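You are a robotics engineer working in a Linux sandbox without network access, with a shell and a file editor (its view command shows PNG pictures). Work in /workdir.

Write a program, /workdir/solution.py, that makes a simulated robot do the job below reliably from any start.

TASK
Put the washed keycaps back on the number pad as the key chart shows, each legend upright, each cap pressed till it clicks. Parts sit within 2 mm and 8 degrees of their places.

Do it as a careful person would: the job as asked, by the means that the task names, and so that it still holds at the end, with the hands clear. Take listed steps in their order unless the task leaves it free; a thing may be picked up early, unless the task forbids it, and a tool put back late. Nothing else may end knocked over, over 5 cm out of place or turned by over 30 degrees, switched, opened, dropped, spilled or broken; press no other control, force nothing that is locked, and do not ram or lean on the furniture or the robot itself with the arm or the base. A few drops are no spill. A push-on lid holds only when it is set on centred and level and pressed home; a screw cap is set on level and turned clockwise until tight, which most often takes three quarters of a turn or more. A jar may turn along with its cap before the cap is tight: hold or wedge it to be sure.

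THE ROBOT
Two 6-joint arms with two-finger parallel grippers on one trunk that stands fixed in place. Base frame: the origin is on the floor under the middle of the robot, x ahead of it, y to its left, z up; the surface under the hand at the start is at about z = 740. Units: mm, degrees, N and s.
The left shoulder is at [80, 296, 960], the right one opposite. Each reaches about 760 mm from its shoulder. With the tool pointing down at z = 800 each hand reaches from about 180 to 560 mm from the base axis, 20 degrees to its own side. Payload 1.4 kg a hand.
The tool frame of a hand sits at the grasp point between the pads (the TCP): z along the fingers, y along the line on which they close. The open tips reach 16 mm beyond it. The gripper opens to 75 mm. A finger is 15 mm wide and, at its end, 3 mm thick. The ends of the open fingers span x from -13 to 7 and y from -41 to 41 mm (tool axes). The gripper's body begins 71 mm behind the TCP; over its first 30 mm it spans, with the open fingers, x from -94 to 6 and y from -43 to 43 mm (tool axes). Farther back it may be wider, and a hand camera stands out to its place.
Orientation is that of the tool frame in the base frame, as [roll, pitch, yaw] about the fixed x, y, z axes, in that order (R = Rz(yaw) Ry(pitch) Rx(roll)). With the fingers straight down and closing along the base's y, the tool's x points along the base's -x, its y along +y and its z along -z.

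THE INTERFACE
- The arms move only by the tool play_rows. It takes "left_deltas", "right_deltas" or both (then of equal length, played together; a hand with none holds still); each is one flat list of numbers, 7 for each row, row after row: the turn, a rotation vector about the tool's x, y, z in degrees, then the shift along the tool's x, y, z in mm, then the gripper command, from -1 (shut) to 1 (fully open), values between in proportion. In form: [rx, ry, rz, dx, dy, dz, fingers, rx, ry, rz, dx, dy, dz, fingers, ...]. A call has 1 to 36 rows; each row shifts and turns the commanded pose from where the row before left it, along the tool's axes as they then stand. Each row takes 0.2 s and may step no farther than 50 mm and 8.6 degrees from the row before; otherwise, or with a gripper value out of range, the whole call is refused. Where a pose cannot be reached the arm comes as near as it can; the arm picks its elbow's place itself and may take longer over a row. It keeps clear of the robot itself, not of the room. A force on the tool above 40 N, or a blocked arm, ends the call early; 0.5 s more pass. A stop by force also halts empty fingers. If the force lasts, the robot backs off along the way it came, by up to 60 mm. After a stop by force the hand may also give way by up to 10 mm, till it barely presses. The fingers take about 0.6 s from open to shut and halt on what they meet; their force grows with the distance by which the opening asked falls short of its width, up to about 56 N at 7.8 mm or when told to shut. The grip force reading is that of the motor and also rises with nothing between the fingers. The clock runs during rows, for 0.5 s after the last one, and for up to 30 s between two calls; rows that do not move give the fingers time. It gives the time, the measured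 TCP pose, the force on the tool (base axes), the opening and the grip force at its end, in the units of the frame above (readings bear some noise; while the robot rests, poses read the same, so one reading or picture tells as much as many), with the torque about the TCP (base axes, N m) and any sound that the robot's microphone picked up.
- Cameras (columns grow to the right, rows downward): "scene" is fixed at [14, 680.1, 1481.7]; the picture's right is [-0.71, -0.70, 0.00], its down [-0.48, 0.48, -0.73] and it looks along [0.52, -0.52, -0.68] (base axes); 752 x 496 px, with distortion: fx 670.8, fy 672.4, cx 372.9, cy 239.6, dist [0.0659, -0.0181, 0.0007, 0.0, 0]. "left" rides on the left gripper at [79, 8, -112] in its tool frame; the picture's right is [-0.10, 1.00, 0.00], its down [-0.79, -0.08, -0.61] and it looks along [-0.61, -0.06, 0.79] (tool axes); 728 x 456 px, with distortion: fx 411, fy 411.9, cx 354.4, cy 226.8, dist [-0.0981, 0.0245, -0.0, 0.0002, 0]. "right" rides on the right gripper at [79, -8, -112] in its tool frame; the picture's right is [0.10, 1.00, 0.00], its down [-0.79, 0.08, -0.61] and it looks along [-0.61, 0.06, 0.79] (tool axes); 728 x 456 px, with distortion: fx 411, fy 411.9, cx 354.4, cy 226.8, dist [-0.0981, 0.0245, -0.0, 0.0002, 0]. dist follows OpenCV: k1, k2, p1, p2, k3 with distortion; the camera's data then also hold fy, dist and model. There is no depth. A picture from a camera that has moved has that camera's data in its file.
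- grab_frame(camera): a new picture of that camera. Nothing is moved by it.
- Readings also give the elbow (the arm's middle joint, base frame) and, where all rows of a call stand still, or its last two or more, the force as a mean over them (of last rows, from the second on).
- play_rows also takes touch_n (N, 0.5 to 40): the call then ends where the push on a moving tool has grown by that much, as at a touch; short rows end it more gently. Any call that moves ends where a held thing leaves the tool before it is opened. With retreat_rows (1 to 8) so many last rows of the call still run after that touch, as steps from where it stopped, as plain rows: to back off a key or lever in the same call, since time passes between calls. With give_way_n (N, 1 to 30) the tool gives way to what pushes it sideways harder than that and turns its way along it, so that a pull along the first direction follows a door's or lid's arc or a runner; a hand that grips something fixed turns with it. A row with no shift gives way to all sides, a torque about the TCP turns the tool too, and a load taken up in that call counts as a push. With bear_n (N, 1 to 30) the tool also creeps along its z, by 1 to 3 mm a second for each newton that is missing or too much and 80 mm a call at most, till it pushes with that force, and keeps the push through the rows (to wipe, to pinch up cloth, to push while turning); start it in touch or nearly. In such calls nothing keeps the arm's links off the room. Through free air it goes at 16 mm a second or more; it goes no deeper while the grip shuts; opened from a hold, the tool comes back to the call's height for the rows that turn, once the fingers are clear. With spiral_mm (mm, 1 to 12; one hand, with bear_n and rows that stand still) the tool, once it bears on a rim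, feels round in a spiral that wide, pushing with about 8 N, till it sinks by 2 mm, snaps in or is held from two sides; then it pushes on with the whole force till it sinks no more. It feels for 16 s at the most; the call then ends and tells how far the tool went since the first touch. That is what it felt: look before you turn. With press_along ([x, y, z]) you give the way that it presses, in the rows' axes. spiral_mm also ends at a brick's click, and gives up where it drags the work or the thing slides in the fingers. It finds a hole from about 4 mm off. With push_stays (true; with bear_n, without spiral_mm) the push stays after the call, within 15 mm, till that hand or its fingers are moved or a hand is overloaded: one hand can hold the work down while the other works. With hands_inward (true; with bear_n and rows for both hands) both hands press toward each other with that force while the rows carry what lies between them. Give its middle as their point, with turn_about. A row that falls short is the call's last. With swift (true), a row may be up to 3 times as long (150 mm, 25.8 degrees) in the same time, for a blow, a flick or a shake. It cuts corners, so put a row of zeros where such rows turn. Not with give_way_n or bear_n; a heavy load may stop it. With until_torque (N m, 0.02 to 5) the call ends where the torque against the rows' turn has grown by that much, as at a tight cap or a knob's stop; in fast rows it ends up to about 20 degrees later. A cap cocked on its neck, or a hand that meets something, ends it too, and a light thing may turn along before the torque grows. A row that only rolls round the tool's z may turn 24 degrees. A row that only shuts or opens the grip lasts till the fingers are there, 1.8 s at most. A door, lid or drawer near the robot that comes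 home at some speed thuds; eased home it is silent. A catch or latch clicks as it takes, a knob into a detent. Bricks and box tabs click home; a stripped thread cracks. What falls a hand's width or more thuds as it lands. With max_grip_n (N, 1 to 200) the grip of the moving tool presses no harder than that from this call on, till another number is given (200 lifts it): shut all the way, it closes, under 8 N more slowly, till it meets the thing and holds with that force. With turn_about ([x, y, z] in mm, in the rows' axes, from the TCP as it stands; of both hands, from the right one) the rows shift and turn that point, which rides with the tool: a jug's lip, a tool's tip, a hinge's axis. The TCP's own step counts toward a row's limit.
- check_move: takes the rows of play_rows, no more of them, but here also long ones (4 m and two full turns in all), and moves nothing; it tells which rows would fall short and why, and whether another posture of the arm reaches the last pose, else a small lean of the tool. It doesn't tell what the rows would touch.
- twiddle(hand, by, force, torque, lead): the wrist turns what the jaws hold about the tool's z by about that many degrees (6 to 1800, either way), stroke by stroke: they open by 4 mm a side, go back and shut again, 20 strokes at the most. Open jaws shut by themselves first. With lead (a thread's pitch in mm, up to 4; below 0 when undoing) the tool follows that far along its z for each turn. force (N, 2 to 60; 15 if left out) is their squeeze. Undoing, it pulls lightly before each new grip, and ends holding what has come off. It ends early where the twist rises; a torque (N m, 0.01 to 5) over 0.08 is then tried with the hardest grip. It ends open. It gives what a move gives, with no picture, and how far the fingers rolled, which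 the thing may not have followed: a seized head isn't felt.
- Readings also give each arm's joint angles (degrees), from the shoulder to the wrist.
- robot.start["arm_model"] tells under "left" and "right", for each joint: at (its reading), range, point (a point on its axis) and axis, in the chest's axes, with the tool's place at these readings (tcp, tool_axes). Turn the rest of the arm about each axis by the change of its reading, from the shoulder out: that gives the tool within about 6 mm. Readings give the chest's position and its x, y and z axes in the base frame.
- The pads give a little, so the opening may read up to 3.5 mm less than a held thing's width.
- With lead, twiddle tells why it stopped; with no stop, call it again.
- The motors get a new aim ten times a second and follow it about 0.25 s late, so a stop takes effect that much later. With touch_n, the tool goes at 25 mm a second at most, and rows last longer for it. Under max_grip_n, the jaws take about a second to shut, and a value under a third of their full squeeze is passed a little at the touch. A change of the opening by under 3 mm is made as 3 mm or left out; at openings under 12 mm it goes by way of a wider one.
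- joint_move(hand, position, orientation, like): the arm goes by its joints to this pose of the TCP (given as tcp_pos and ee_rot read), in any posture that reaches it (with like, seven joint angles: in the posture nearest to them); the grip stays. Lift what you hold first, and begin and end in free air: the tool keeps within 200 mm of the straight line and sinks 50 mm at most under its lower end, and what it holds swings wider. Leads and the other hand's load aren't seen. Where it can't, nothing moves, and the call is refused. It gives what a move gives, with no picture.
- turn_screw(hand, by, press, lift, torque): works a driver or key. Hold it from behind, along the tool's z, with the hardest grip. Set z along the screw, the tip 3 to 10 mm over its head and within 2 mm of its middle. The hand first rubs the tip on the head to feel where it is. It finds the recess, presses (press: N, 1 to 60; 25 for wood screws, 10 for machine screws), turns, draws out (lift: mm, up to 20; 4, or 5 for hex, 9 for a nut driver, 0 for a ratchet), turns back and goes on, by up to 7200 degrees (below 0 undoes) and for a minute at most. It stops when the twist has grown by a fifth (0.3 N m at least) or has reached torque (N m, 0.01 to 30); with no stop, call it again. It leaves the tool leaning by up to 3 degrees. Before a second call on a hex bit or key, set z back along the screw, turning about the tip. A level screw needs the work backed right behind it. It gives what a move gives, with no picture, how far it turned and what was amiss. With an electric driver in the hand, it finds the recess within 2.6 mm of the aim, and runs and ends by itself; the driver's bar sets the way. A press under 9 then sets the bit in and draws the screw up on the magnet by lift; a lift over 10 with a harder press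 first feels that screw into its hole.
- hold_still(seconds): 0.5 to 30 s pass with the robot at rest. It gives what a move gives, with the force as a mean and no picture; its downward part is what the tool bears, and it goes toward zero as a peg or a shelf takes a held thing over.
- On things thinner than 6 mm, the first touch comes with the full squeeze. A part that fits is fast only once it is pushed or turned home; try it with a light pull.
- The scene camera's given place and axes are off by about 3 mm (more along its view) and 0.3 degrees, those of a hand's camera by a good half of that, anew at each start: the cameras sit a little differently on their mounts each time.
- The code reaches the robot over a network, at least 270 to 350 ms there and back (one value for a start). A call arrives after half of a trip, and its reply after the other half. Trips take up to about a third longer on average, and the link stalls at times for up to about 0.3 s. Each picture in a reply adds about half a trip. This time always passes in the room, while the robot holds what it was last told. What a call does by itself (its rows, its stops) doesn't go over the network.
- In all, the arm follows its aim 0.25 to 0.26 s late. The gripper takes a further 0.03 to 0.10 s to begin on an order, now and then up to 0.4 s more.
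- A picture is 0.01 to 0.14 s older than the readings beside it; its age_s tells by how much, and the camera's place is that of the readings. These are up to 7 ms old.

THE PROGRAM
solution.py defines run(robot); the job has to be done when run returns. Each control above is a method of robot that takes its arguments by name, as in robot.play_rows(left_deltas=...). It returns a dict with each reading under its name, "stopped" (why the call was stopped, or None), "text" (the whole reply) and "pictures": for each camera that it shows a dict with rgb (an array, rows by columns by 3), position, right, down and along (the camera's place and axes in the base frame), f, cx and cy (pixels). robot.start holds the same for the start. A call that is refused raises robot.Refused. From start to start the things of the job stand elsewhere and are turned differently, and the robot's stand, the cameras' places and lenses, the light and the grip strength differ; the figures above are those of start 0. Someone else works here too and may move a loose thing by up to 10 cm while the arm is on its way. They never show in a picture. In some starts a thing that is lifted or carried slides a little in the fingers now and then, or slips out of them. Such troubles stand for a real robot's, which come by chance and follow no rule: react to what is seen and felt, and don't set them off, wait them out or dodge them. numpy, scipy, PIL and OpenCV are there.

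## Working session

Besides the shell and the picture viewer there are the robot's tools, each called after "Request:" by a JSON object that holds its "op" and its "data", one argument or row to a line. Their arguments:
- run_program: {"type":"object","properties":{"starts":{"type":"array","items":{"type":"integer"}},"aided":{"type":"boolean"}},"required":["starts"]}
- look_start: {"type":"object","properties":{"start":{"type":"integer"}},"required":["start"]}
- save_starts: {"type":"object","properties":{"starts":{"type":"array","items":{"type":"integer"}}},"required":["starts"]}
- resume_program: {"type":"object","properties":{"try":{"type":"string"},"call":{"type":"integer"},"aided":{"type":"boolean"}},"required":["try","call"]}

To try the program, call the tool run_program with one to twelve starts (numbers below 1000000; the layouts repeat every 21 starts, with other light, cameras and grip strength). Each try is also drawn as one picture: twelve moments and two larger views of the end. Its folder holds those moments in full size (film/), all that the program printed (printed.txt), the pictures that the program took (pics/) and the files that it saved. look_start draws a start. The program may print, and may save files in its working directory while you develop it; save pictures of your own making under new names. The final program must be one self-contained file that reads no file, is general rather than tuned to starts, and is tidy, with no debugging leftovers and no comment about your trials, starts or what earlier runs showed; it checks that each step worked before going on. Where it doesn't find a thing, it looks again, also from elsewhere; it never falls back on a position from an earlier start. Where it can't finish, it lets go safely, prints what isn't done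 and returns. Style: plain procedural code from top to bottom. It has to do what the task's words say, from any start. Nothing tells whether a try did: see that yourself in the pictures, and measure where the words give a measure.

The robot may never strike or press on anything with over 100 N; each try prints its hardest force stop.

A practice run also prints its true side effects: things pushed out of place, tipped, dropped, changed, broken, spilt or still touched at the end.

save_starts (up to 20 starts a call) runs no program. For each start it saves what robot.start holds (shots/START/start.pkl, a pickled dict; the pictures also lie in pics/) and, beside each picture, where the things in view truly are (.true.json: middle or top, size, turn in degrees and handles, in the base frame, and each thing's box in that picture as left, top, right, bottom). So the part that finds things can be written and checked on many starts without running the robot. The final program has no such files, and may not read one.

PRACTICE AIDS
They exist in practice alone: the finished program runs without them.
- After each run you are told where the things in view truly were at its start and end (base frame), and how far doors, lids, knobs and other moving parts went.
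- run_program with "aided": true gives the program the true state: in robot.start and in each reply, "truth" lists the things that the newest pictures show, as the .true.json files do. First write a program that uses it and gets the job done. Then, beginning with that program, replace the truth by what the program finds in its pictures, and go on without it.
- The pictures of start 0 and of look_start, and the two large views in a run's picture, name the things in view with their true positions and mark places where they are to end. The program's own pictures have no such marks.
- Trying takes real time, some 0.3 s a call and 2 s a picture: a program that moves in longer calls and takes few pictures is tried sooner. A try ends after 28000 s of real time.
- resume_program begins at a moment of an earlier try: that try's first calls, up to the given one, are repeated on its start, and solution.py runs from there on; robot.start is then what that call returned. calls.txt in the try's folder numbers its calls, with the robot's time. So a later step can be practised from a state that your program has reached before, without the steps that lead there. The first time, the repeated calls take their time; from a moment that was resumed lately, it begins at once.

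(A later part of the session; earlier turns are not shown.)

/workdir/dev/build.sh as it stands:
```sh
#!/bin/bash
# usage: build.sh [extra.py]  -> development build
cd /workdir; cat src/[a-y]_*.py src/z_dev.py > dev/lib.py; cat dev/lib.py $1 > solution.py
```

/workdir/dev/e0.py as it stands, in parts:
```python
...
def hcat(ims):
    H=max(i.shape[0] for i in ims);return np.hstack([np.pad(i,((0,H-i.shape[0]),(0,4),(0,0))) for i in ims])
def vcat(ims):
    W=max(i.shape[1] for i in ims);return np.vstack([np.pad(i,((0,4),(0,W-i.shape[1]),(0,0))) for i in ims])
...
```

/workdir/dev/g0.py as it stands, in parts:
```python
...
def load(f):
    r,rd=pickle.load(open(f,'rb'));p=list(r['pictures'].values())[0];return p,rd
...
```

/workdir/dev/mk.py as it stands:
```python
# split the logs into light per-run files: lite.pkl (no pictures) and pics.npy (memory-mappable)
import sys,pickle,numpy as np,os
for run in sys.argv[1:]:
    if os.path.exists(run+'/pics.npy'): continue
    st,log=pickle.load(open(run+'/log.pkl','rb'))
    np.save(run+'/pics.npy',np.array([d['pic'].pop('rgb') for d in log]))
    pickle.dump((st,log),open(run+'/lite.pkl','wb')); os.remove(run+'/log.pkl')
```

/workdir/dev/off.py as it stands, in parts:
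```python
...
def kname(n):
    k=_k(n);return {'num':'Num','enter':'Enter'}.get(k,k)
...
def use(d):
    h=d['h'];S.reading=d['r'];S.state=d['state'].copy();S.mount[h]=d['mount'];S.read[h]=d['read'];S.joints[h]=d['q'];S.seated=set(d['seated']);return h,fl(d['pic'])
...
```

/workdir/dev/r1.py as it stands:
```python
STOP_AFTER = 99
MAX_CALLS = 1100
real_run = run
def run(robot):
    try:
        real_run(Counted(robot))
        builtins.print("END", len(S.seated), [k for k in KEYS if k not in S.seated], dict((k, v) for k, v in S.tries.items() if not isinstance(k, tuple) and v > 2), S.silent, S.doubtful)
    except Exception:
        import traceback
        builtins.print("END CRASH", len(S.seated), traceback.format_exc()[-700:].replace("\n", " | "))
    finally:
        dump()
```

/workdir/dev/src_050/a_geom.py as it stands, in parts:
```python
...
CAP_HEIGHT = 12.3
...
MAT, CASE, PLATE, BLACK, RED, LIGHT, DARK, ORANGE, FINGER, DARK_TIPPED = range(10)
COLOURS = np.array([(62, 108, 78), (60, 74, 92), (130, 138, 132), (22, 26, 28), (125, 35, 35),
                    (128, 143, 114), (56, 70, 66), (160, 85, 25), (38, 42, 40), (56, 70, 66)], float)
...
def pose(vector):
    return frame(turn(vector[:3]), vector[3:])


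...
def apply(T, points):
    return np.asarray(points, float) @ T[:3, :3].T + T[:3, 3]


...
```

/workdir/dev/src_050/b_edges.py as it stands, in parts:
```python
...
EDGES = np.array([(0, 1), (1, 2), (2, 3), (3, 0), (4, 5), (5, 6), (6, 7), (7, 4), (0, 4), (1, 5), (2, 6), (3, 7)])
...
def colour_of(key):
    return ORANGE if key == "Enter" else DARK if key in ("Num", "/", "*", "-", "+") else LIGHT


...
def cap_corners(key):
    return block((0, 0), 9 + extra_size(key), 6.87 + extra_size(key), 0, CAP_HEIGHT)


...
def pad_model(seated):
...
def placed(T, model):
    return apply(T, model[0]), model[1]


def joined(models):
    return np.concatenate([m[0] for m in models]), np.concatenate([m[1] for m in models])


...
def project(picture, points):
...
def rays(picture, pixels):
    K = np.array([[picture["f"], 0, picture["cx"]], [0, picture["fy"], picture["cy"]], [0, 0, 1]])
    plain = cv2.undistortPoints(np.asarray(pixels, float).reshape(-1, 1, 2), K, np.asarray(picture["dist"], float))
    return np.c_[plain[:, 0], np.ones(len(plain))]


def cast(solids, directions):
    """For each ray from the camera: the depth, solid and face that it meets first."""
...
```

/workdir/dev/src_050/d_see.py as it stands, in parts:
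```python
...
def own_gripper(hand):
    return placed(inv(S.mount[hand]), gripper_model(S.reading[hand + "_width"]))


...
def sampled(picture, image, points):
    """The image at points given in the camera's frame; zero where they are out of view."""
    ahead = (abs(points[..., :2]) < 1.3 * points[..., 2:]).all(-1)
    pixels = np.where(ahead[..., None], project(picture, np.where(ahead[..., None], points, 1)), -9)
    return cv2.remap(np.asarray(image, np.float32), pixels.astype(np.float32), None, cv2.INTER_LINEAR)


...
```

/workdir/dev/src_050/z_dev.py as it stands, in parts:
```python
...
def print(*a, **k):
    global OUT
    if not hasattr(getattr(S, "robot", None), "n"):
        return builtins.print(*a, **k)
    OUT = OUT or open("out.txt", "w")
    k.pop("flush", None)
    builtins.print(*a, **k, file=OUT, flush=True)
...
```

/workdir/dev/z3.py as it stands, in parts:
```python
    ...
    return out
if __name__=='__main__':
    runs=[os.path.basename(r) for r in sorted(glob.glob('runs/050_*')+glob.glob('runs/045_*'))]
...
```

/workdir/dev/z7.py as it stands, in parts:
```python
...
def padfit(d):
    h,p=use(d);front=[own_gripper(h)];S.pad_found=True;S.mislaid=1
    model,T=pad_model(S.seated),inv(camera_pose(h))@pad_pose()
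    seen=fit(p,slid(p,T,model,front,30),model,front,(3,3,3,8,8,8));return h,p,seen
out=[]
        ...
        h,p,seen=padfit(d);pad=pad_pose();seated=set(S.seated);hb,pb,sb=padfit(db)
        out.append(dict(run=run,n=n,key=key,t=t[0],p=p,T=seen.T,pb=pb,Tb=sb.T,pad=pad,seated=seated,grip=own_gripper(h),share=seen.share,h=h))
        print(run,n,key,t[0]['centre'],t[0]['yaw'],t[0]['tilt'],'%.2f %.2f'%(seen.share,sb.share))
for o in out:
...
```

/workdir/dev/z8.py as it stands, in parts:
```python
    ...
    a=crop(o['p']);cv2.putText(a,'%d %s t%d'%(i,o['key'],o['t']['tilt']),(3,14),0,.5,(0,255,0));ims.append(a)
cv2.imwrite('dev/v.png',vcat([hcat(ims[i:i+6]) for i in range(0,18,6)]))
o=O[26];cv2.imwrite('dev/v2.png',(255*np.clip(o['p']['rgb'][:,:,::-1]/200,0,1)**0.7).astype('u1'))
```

```bash
cd /workdir; bash dev/build.sh dev/r1.py; python - <<'E'
s=open('dev/z7.py').read()
s=s.replace("        out.append(dict(run=run,","""        views=[(p,seen.T,own_gripper(h) if use(d) else 0)]
        nxt=[x for x in log if x['call']>d['call']][:1]
        for x in nxt:
            tt=[u for u in x['truth'] if 'keycap' in u['name'] and kname(u['name'])==key]
            if (not tt or tt[0]['centre']==t[0]['centre']) and x['r'][x['h']+'_finger_force']<5:
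                h2,p2,s2=padfit(x);p2.pop('marks',None)
                if s2.share>0.55: views.append((p2,s2.T,own_gripper(h2)))
        out.append(dict(views=views,run=run,""")
s=s.replace("'%.2f %.2f'%(seen.share,sb.share))","len(views),end='; ')")
open('dev/z7.py','w').write(s)
E
python dev/z7.py | cut -c1-100 | head -2; cat > dev/z9.py <<'E'
import sys; sys.path.insert(0,'dev')
from off import *
O=pickle.load(open('dev/z7.pkl','rb'));print([len(o['views']) for o in O])
def classes(p,T,grip,seated):
    pix=np.argwhere(np.ones(p['rgb'].shape[:2]))[:,::-1]
    solids,colours=joined([placed(T,pad_model(seated)),grip])
    depth,solid,face=cast(solids,rays(p,pix))
    return np.r_[colours,MAT][solid].reshape(p['rgb'].shape[:2]),depth.reshape(p['rgb'].shape[:2])
feat=lambda rgb:np.log(rgb+3)@np.array([[1,-1,0],[0,-1,1],[1/3,1/3,1/3]]).T
for i in (1,12,18,25,34,43):
    o=O[i];p,T,g=o['views'][0];t0=time.time();c,d=classes(p,T,g,o['seated']);F=feat(cv2.GaussianBlur(p['rgb'],(0,0),0.7));print(o['run'],'%.2fs'%(time.time()-t0))
    for k,n in enumerate('MAT CASE PLATE BLACK RED LIGHT DARK ORANGE'.split()):
        m=cv2.erode((c==k).astype('u1'),np.ones((3,3),'u1'))>0
        if m.sum()>30 and k:print('  ',n,m.sum(),np.median(F[m],0),'iqr',np.diff(np.percentile(F[m],[16,84],axis=0),axis=0)[0]/2,'model',feat(COLOURS[k]))
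E
python dev/z9.py
```

```text
049_start1 58 - [486.0, 105.0, 764.0] 8.0 158 2; 049_start1 260 Num [542.0, 101.0, 773.0] -43.0 67 2
[2, 2, 2, 2, 2, 2, 2, 2, 2, 2, 2, 2, 1, 2, 2, 2, 2, 2, 2, 2, 2, 2, 2, 2, 2, 2, 2, 2, 2, 2, 2, 2, 2, 2, 2, 2, 2, 2, 2, 2, 2, 2, 2, 2, 2]
049_start1 0.17s
   CASE 9479 [-0.3   0.01  4.2 ] iqr [0.04 0.04 0.17] model [-0.2   0.21  4.35]
   PLATE 10753 [-0.18 -0.12  4.74] iqr [0.01 0.01 0.24] model [-0.06 -0.04  4.91]
   BLACK 5627 [-0.14 -0.1   3.26] iqr [0.06 0.04 0.22] model [-0.15  0.07  3.34]
   RED 2066 [ 0.95 -0.13  3.79] iqr [0.17 0.03 0.25] model [1.21 0.   4.04]
   DARK 3338 [-0.21 -0.06  4.04] iqr [0.02 0.03 0.27] model [-0.21 -0.06  4.2 ]
049_start10 0.17s
   CASE 11790 [-0.31 -0.    4.32] iqr [0.04 0.03 0.24] model [-0.2   0.21  4.35]
   PLATE 11073 [-0.17 -0.15  4.7 ] iqr [0.01 0.01 0.25] model [-0.06 -0.04  4.91]
   BLACK 6439 [-0.21 -0.07  3.29] iqr [0.06 0.03 0.24] model [-0.15  0.07  3.34]
   RED 2542 [ 0.9  -0.12  3.78] iqr [0.15 0.02 0.3 ] model [1.21 0.   4.04]
049_start19 0.16s
   CASE 10195 [-0.29 -0.01  4.27] iqr [0.04 0.05 0.24] model [-0.2   0.21  4.35]
   PLATE 10619 [-0.18 -0.14  4.8 ] iqr [0.01 0.   0.22] model [-0.06 -0.04  4.91]
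   BLACK 5715 [-0.16 -0.1   3.36] iqr [0.05 0.02 0.23] model [-0.15  0.07  3.34]
   RED 2168 [ 0.89 -0.13  3.84] iqr [0.12 0.01 0.24] model [1.21 0.   4.04]
   DARK 2152 [-0.22 -0.07  4.05] iqr [0.02 0.02 0.29] model [-0.21 -0.06  4.2 ]
049_start19 0.15s
   CASE 9623 [-0.3  -0.03  4.11] iqr [0.17 0.11 0.27] model [-0.2   0.21  4.35]
   PLATE 4974 [-0.15 -0.13  4.88] iqr [0.02 0.01 0.32] model [-0.06 -0.04  4.91]
   BLACK 4012 [-0.15 -0.08  3.19] iqr [0.05 0.03 0.24] model [-0.15  0.07  3.34]
   RED 1732 [ 1.04 -0.11  3.64] iqr [0.2  0.03 0.35] model [1.21 0.   4.04]
   DARK 3890 [-0.21 -0.06  4.15] iqr [0.02 0.03 0.24] model [-0.21 -0.06  4.2 ]
049_start3 0.16s
   CASE 10987 [-0.3  -0.01  4.27] iqr [0.04 0.04 0.23] model [-0.2   0.21  4.35]
   PLATE 9782 [-0.18 -0.14  4.76] iqr [0.01 0.01 0.27] model [-0.06 -0.04  4.91]
   BLACK 5246 [-0.15 -0.12  3.38] iqr [0.05 0.04 0.28] model [-0.15  0.07  3.34]
   RED 2109 [ 0.9  -0.14  3.84] iqr [0.17 0.02 0.32] model [1.21 0.   4.04]
   LIGHT 1275 [-0.14 -0.24  4.7 ] iqr [0.01 0.02 0.26] model [-0.11 -0.22  4.87]
   DARK 2359 [-0.22 -0.08  4.21] iqr [0.03 0.03 0.33] model [-0.21 -0.06  4.2 ]
049_start7 0.15s
   CASE 8907 [-0.3   0.01  4.16] iqr [0.07 0.03 0.21] model [-0.2   0.21  4.35]
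   PLATE 10691 [-0.17 -0.13  4.59] iqr [0.01 0.01 0.35] model [-0.06 -0.04  4.91]
   BLACK 5548 [-0.18 -0.06  3.17] iqr [0.07 0.03 0.42] model [-0.15  0.07  3.34]
   RED 1969 [ 0.93 -0.1   3.78] iqr [0.67 0.04 0.41] model [1.21 0.   4.04]
   DARK 4425 [-0.22 -0.05  4.  ] iqr [0.02 0.03 0.24] model [-0.21 -0.06  4.2 ]
```

```bash
cd /workdir; cat > dev/za.py <<'E'
import sys; sys.path.insert(0,'dev')
from off import *
from scipy.spatial.transform import Rotation
from multiprocessing import Pool
O=pickle.load(open('dev/z7.pkl','rb'))
def tones(rgb):
    return (np.log(rgb + 3) @ np.array([(1, -1, 0), (0, -1, 1), (1, 1, 1)]).T / (0.04, 0.035, 1.0)).astype(np.float32)
def stray_view(picture,T,grip,seated,kind):
    rgb=cv2.GaussianBlur(picture['rgb'],(0,0),0.7)
    solids,colours=joined([placed(T,pad_model(seated)),grip])
    depth,solid,_=cast(solids,rays(picture,np.argwhere(rgb[...,0]>-1)[:,::-1]))
    drawn,seen=np.r_[colours,MAT][solid].reshape(rgb.shape[:2]),tones(rgb)
    due=np.zeros_like(seen)
    for c in np.unique(drawn): due[drawn==c]=np.median(seen[drawn==c],axis=0)
    mean=cv2.GaussianBlur(due,(0,0),1.2);var=1+cv2.GaussianBlur(due**2,(0,0),1.2)-mean**2
    odds=((seen-mean)**2/var+np.log(var)-(seen-tones(CAPCOL[colour_of(kind)]))**2).sum(2)
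    return NS(picture=picture,T=T,odds=np.clip(odds/4,-1,1),depth=depth.reshape(drawn.shape))
CAPCOL={LIGHT:np.array((102,118,92.)),DARK:np.array((52,66,62.)),ORANGE:COLOURS[ORANGE]}
QUADS=np.array([(0,1,5,4),(1,2,6,5),(2,3,7,6),(3,0,4,7),(4,5,6,7),(3,2,1,0)])
def surface(kind,n=5):
    q=(cap_corners(kind)-(0,0,CAP_HEIGHT/2))[QUADS]
    u,v=(np.array(list(product(range(n),repeat=2))).T+0.5)/n
    pts=np.einsum('kn,fkc->fnc',np.array([(1-u)*(1-v),u*(1-v),u*v,(1-u)*v]),q)
    return pts.reshape(-1,3),np.repeat(np.cross(q[:,2]-q[:,0],q[:,3]-q[:,1])/2/n**2,n*n,axis=0)
def score(views,P,pts,areas):
    R=Rotation.from_rotvec(P[:,:3],degrees=True).as_matrix().transpose(0,2,1);total=0
    for v in views:
        X=apply(v.T,pts@R+P[:,None,3:]);facing=np.maximum(-(areas@R@v.T[:3,:3].T*X).sum(2)/norm(X,axis=2),0)
        odds,depth=sampled(v.picture,np.dstack([v.odds,v.depth]),X).transpose(2,0,1)
        total=total+(facing*odds*(X[...,2]<depth+2)).sum(1)
    return total/len(views)-((P[:,5]-28)/2)**2
def find(views,kind,seed=0):
    rng=np.random.default_rng(seed);pts,areas=surface(kind,3)
    P=np.array([(0,0,0,x,y,28) for x in range(-62,72,4) for y in range(-52,53,4)],float)
    best=P[score(views,P,pts,areas).argmax()]
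    P=np.c_[Rotation.random(1500,random_state=seed).as_rotvec(degrees=True),best[3:]+rng.normal(0,2,(1500,3))]
    pts,areas=surface(kind)
    for size,keep in zip(np.geomspace(1,0.15,12),np.geomspace(250,10,12).astype(int)):
        s=score(views,P,pts,areas);P=P[np.argsort(-s)[:keep]]
        P=np.r_[P,P[rng.integers(keep,size=800)]+rng.normal(0,size,(800,6))*(12,12,12,1.5,1.5,1.5)]
    return pose(P[0]),s.max()
def one(i):
    o=O[i];t0=time.time();views=[stray_view(p,T,g,o['seated'],o['key']) for p,T,g in o['views']]
    T,s=find(views,o['key']);T2,s2=find(views,o['key'],1);c=apply(inv(o['pad']),o['t']['centre'])
    line='%2d %s score %.0f/%.0f err %s tilt %.0f/%.0f true %d  %.1fs'%(i,o['key'],s,s2,(T[:3,3]-c).round(1),np.degrees(np.arccos(T[2,2])),np.degrees(np.arccos(T2[2,2])),o['t']['tilt'],time.time()-t0)
    ims=[]
    for v in (views*2)[:2]:
        U=project(v.picture,apply(v.T@T,cap_corners(o['key'])-(0,0,CAP_HEIGHT/2)));u=project(v.picture,apply(v.T,c));r=int(22*411/apply(v.T,c)[2])
        M=np.array([[1,0,r-u[0]],[0,1,r-u[1]]])*(66/r)
        a=cv2.warpAffine((255*np.clip(v.picture['rgb'][:,:,::-1]/200,0,1)**0.7).astype('u1'),M,(132,132));b=cv2.warpAffine(np.dstack([(v.odds*127+128).astype('u1')]*3),M,(132,132))
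        for e,(m,n) in enumerate(EDGES):cv2.line(a,*[tuple((M@np.r_[U[k],1]).round().astype(int)) for k in (m,n)],(0,255,255) if 4<=e<8 else (255,0,255) if e<4 else (0,200,0),1)
        ims+=[a,b]
    cv2.putText(ims[0],str(i),(3,14),0,.5,(0,255,0))
    return line,np.hstack(ims),T
if __name__=='__main__':
    sel=[0,1,2,3,6,10,11,13,16,17,18,19,20,21,23,26,28,29,33,34,36,37,39,40,41,42,43]
    with Pool(2) as P:res=P.map(one,sel)
    for r in res:print(r[0])
    cv2.imwrite('dev/v.png',vcat([hcat([r[1] for r in res[i:i+3]]) for i in range(0,len(res),3)]))
E
OMP_NUM_THREADS=1 python dev/za.py
```

```text
 0 - score 304/304 err [ 1.  -1.7 -1.2] tilt 166/170 true 158  1.3s
 1 Num score 234/235 err [ 2.6 -0.2 -6.6] tilt 55/118 true 67  1.4s
 2 + score 640/641 err [ 0.4  0.1 -4.3] tilt 149/152 true 52  1.3s
 3 + score 696/696 err [-1.2  1.   0.7] tilt 125/126 true 26  1.3s
 6 + score 573/571 err [-1.5 -0.1 -1.6] tilt 168/169 true 16  1.4s
10 - score 249/249 err [-0.8  2.5 -0.7] tilt 154/154 true 148  1.4s
11 - score 274/274 err [ 0.5 -0.4 -0.9] tilt 171/129 true 180  1.3s
13 - score 243/242 err [-1.3 -3.  -2.1] tilt 9/7 true 0  1.3s
16 / score 252/250 err [ 8.4 -4.2 -3.6] tilt 155/155 true 61  1.4s
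17 / score 233/237 err [ 7.4 -3.  -4.9] tilt 47/122 true 128  1.3s
18 / score 145/147 err [ 2.7 -2.2  2.7] tilt 38/35 true 180  1.3s
19 9 score 331/331 err [ 2.3  0.4 -1.1] tilt 146/143 true 75  1.4s
20 9 score 294/293 err [ 3.9 -0.2  0.1] tilt 132/123 true 105  1.4s
21 9 score 315/316 err [ 1.7  0.4 -1.6] tilt 96/98 true 102  1.3s
23 9 score 271/271 err [-0.3 -0.2  0.9] tilt 93/93 true 102  1.3s
26 - score 169/169 err [-2.7  0.8  0.7] tilt 62/68 true 66  1.3s
28 - score 205/205 err [-0.  -0.6 -0.1] tilt 106/103 true 102  1.3s
29 9 score 321/321 err [ 1.4 -0.5 -0. ] tilt 121/120 true 126  1.4s
33 9 score 314/314 err [ 0.7 -0.3  1.7] tilt 167/166 true 173  1.4s
34 8 score 351/351 err [ 0.8 -0.5 -1.2] tilt 54/53 true 61  1.3s
36 - score 331/330 err [-0.7 -0.7 -1.3] tilt 45/45 true 48  1.3s
37 - score 316/317 err [ 2.1 -2.7 -3.8] tilt 52/52 true 65  1.2s
39 - score 224/223 err [ 3.5 -3.3 -7.1] tilt 81/87 true 102  1.3s
40 * score 176/176 err [-2.2 -0.7  0.9] tilt 119/121 true 128  1.4s
41 / score 280/278 err [-2.7 -3.5 -1.8] tilt 126/129 true 53  1.3s
42 Num score 319/320 err [ 0.4 -0.4 -0.6] tilt 141/174 true 62  1.3s
43 + score 642/642 err [-1.7 -4.1 -3.6] tilt 149/148 true 62  1.3s
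```

View /workdir/dev/v.png

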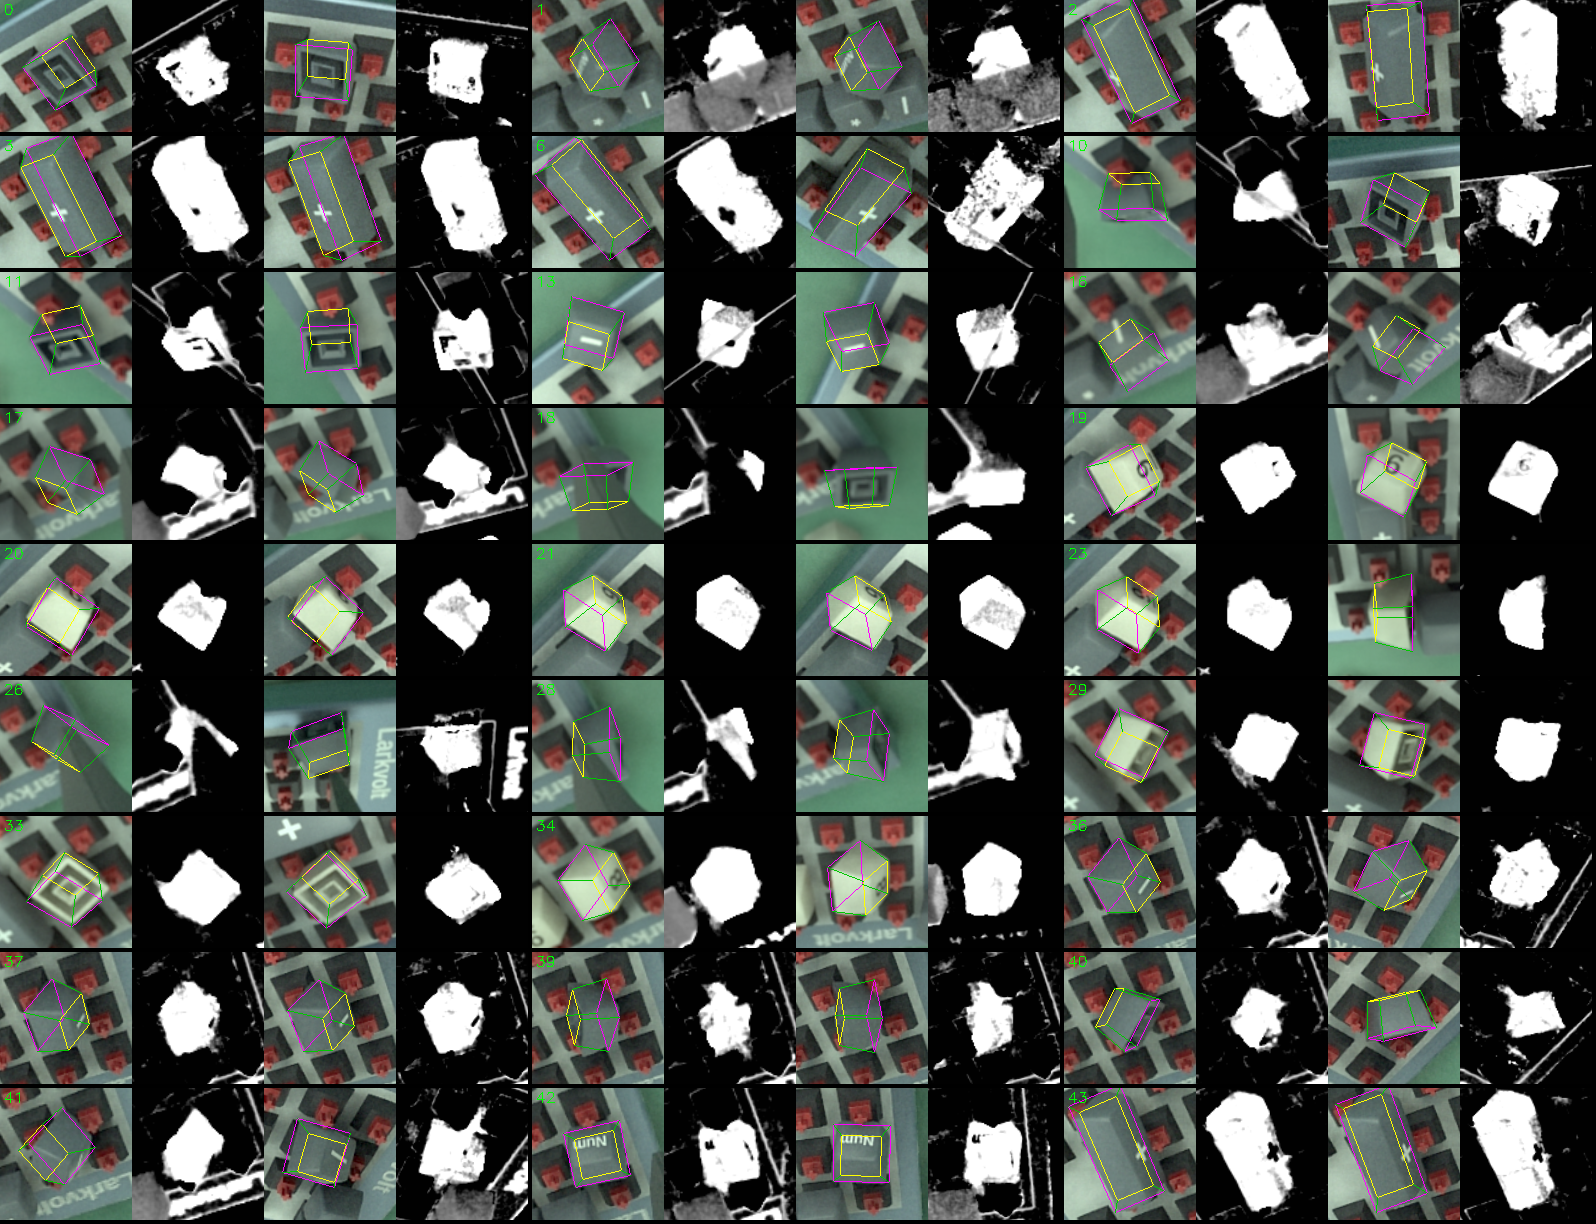

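```bash
cd /workdir; cat > dev/zb.py <<'E'
import sys; sys.path.insert(0,'dev')
from off import *
O=pickle.load(open('dev/z7.pkl','rb'));ims=[]
for i in (0,10,13,17,26,36):
    o=O[i];X=np.dstack(np.meshgrid(np.arange(72,40,-.125),np.arange(50,-50,-.125),15.2,indexing='ij'))
    ims.append(np.clip(sampled(o['pb'],o['pb']['rgb'],apply(o['Tb'],X))[...,::-1]*1.6,0,255).astype('u1'))
    for y in range(-40,41,10):cv2.putText(ims[-1],str(y),((50-y)*8-8,250),0,.4,(0,255,255))
    for x in range(45,70,5):cv2.putText(ims[-1],str(x),(0,(72-x)*8+4),0,.4,(0,255,255))
cv2.imwrite('dev/v.png',vcat([hcat(ims[i:i+2]) for i in (0,2,4)]))
E
python dev/zb.py
```

```text
(no output)
```

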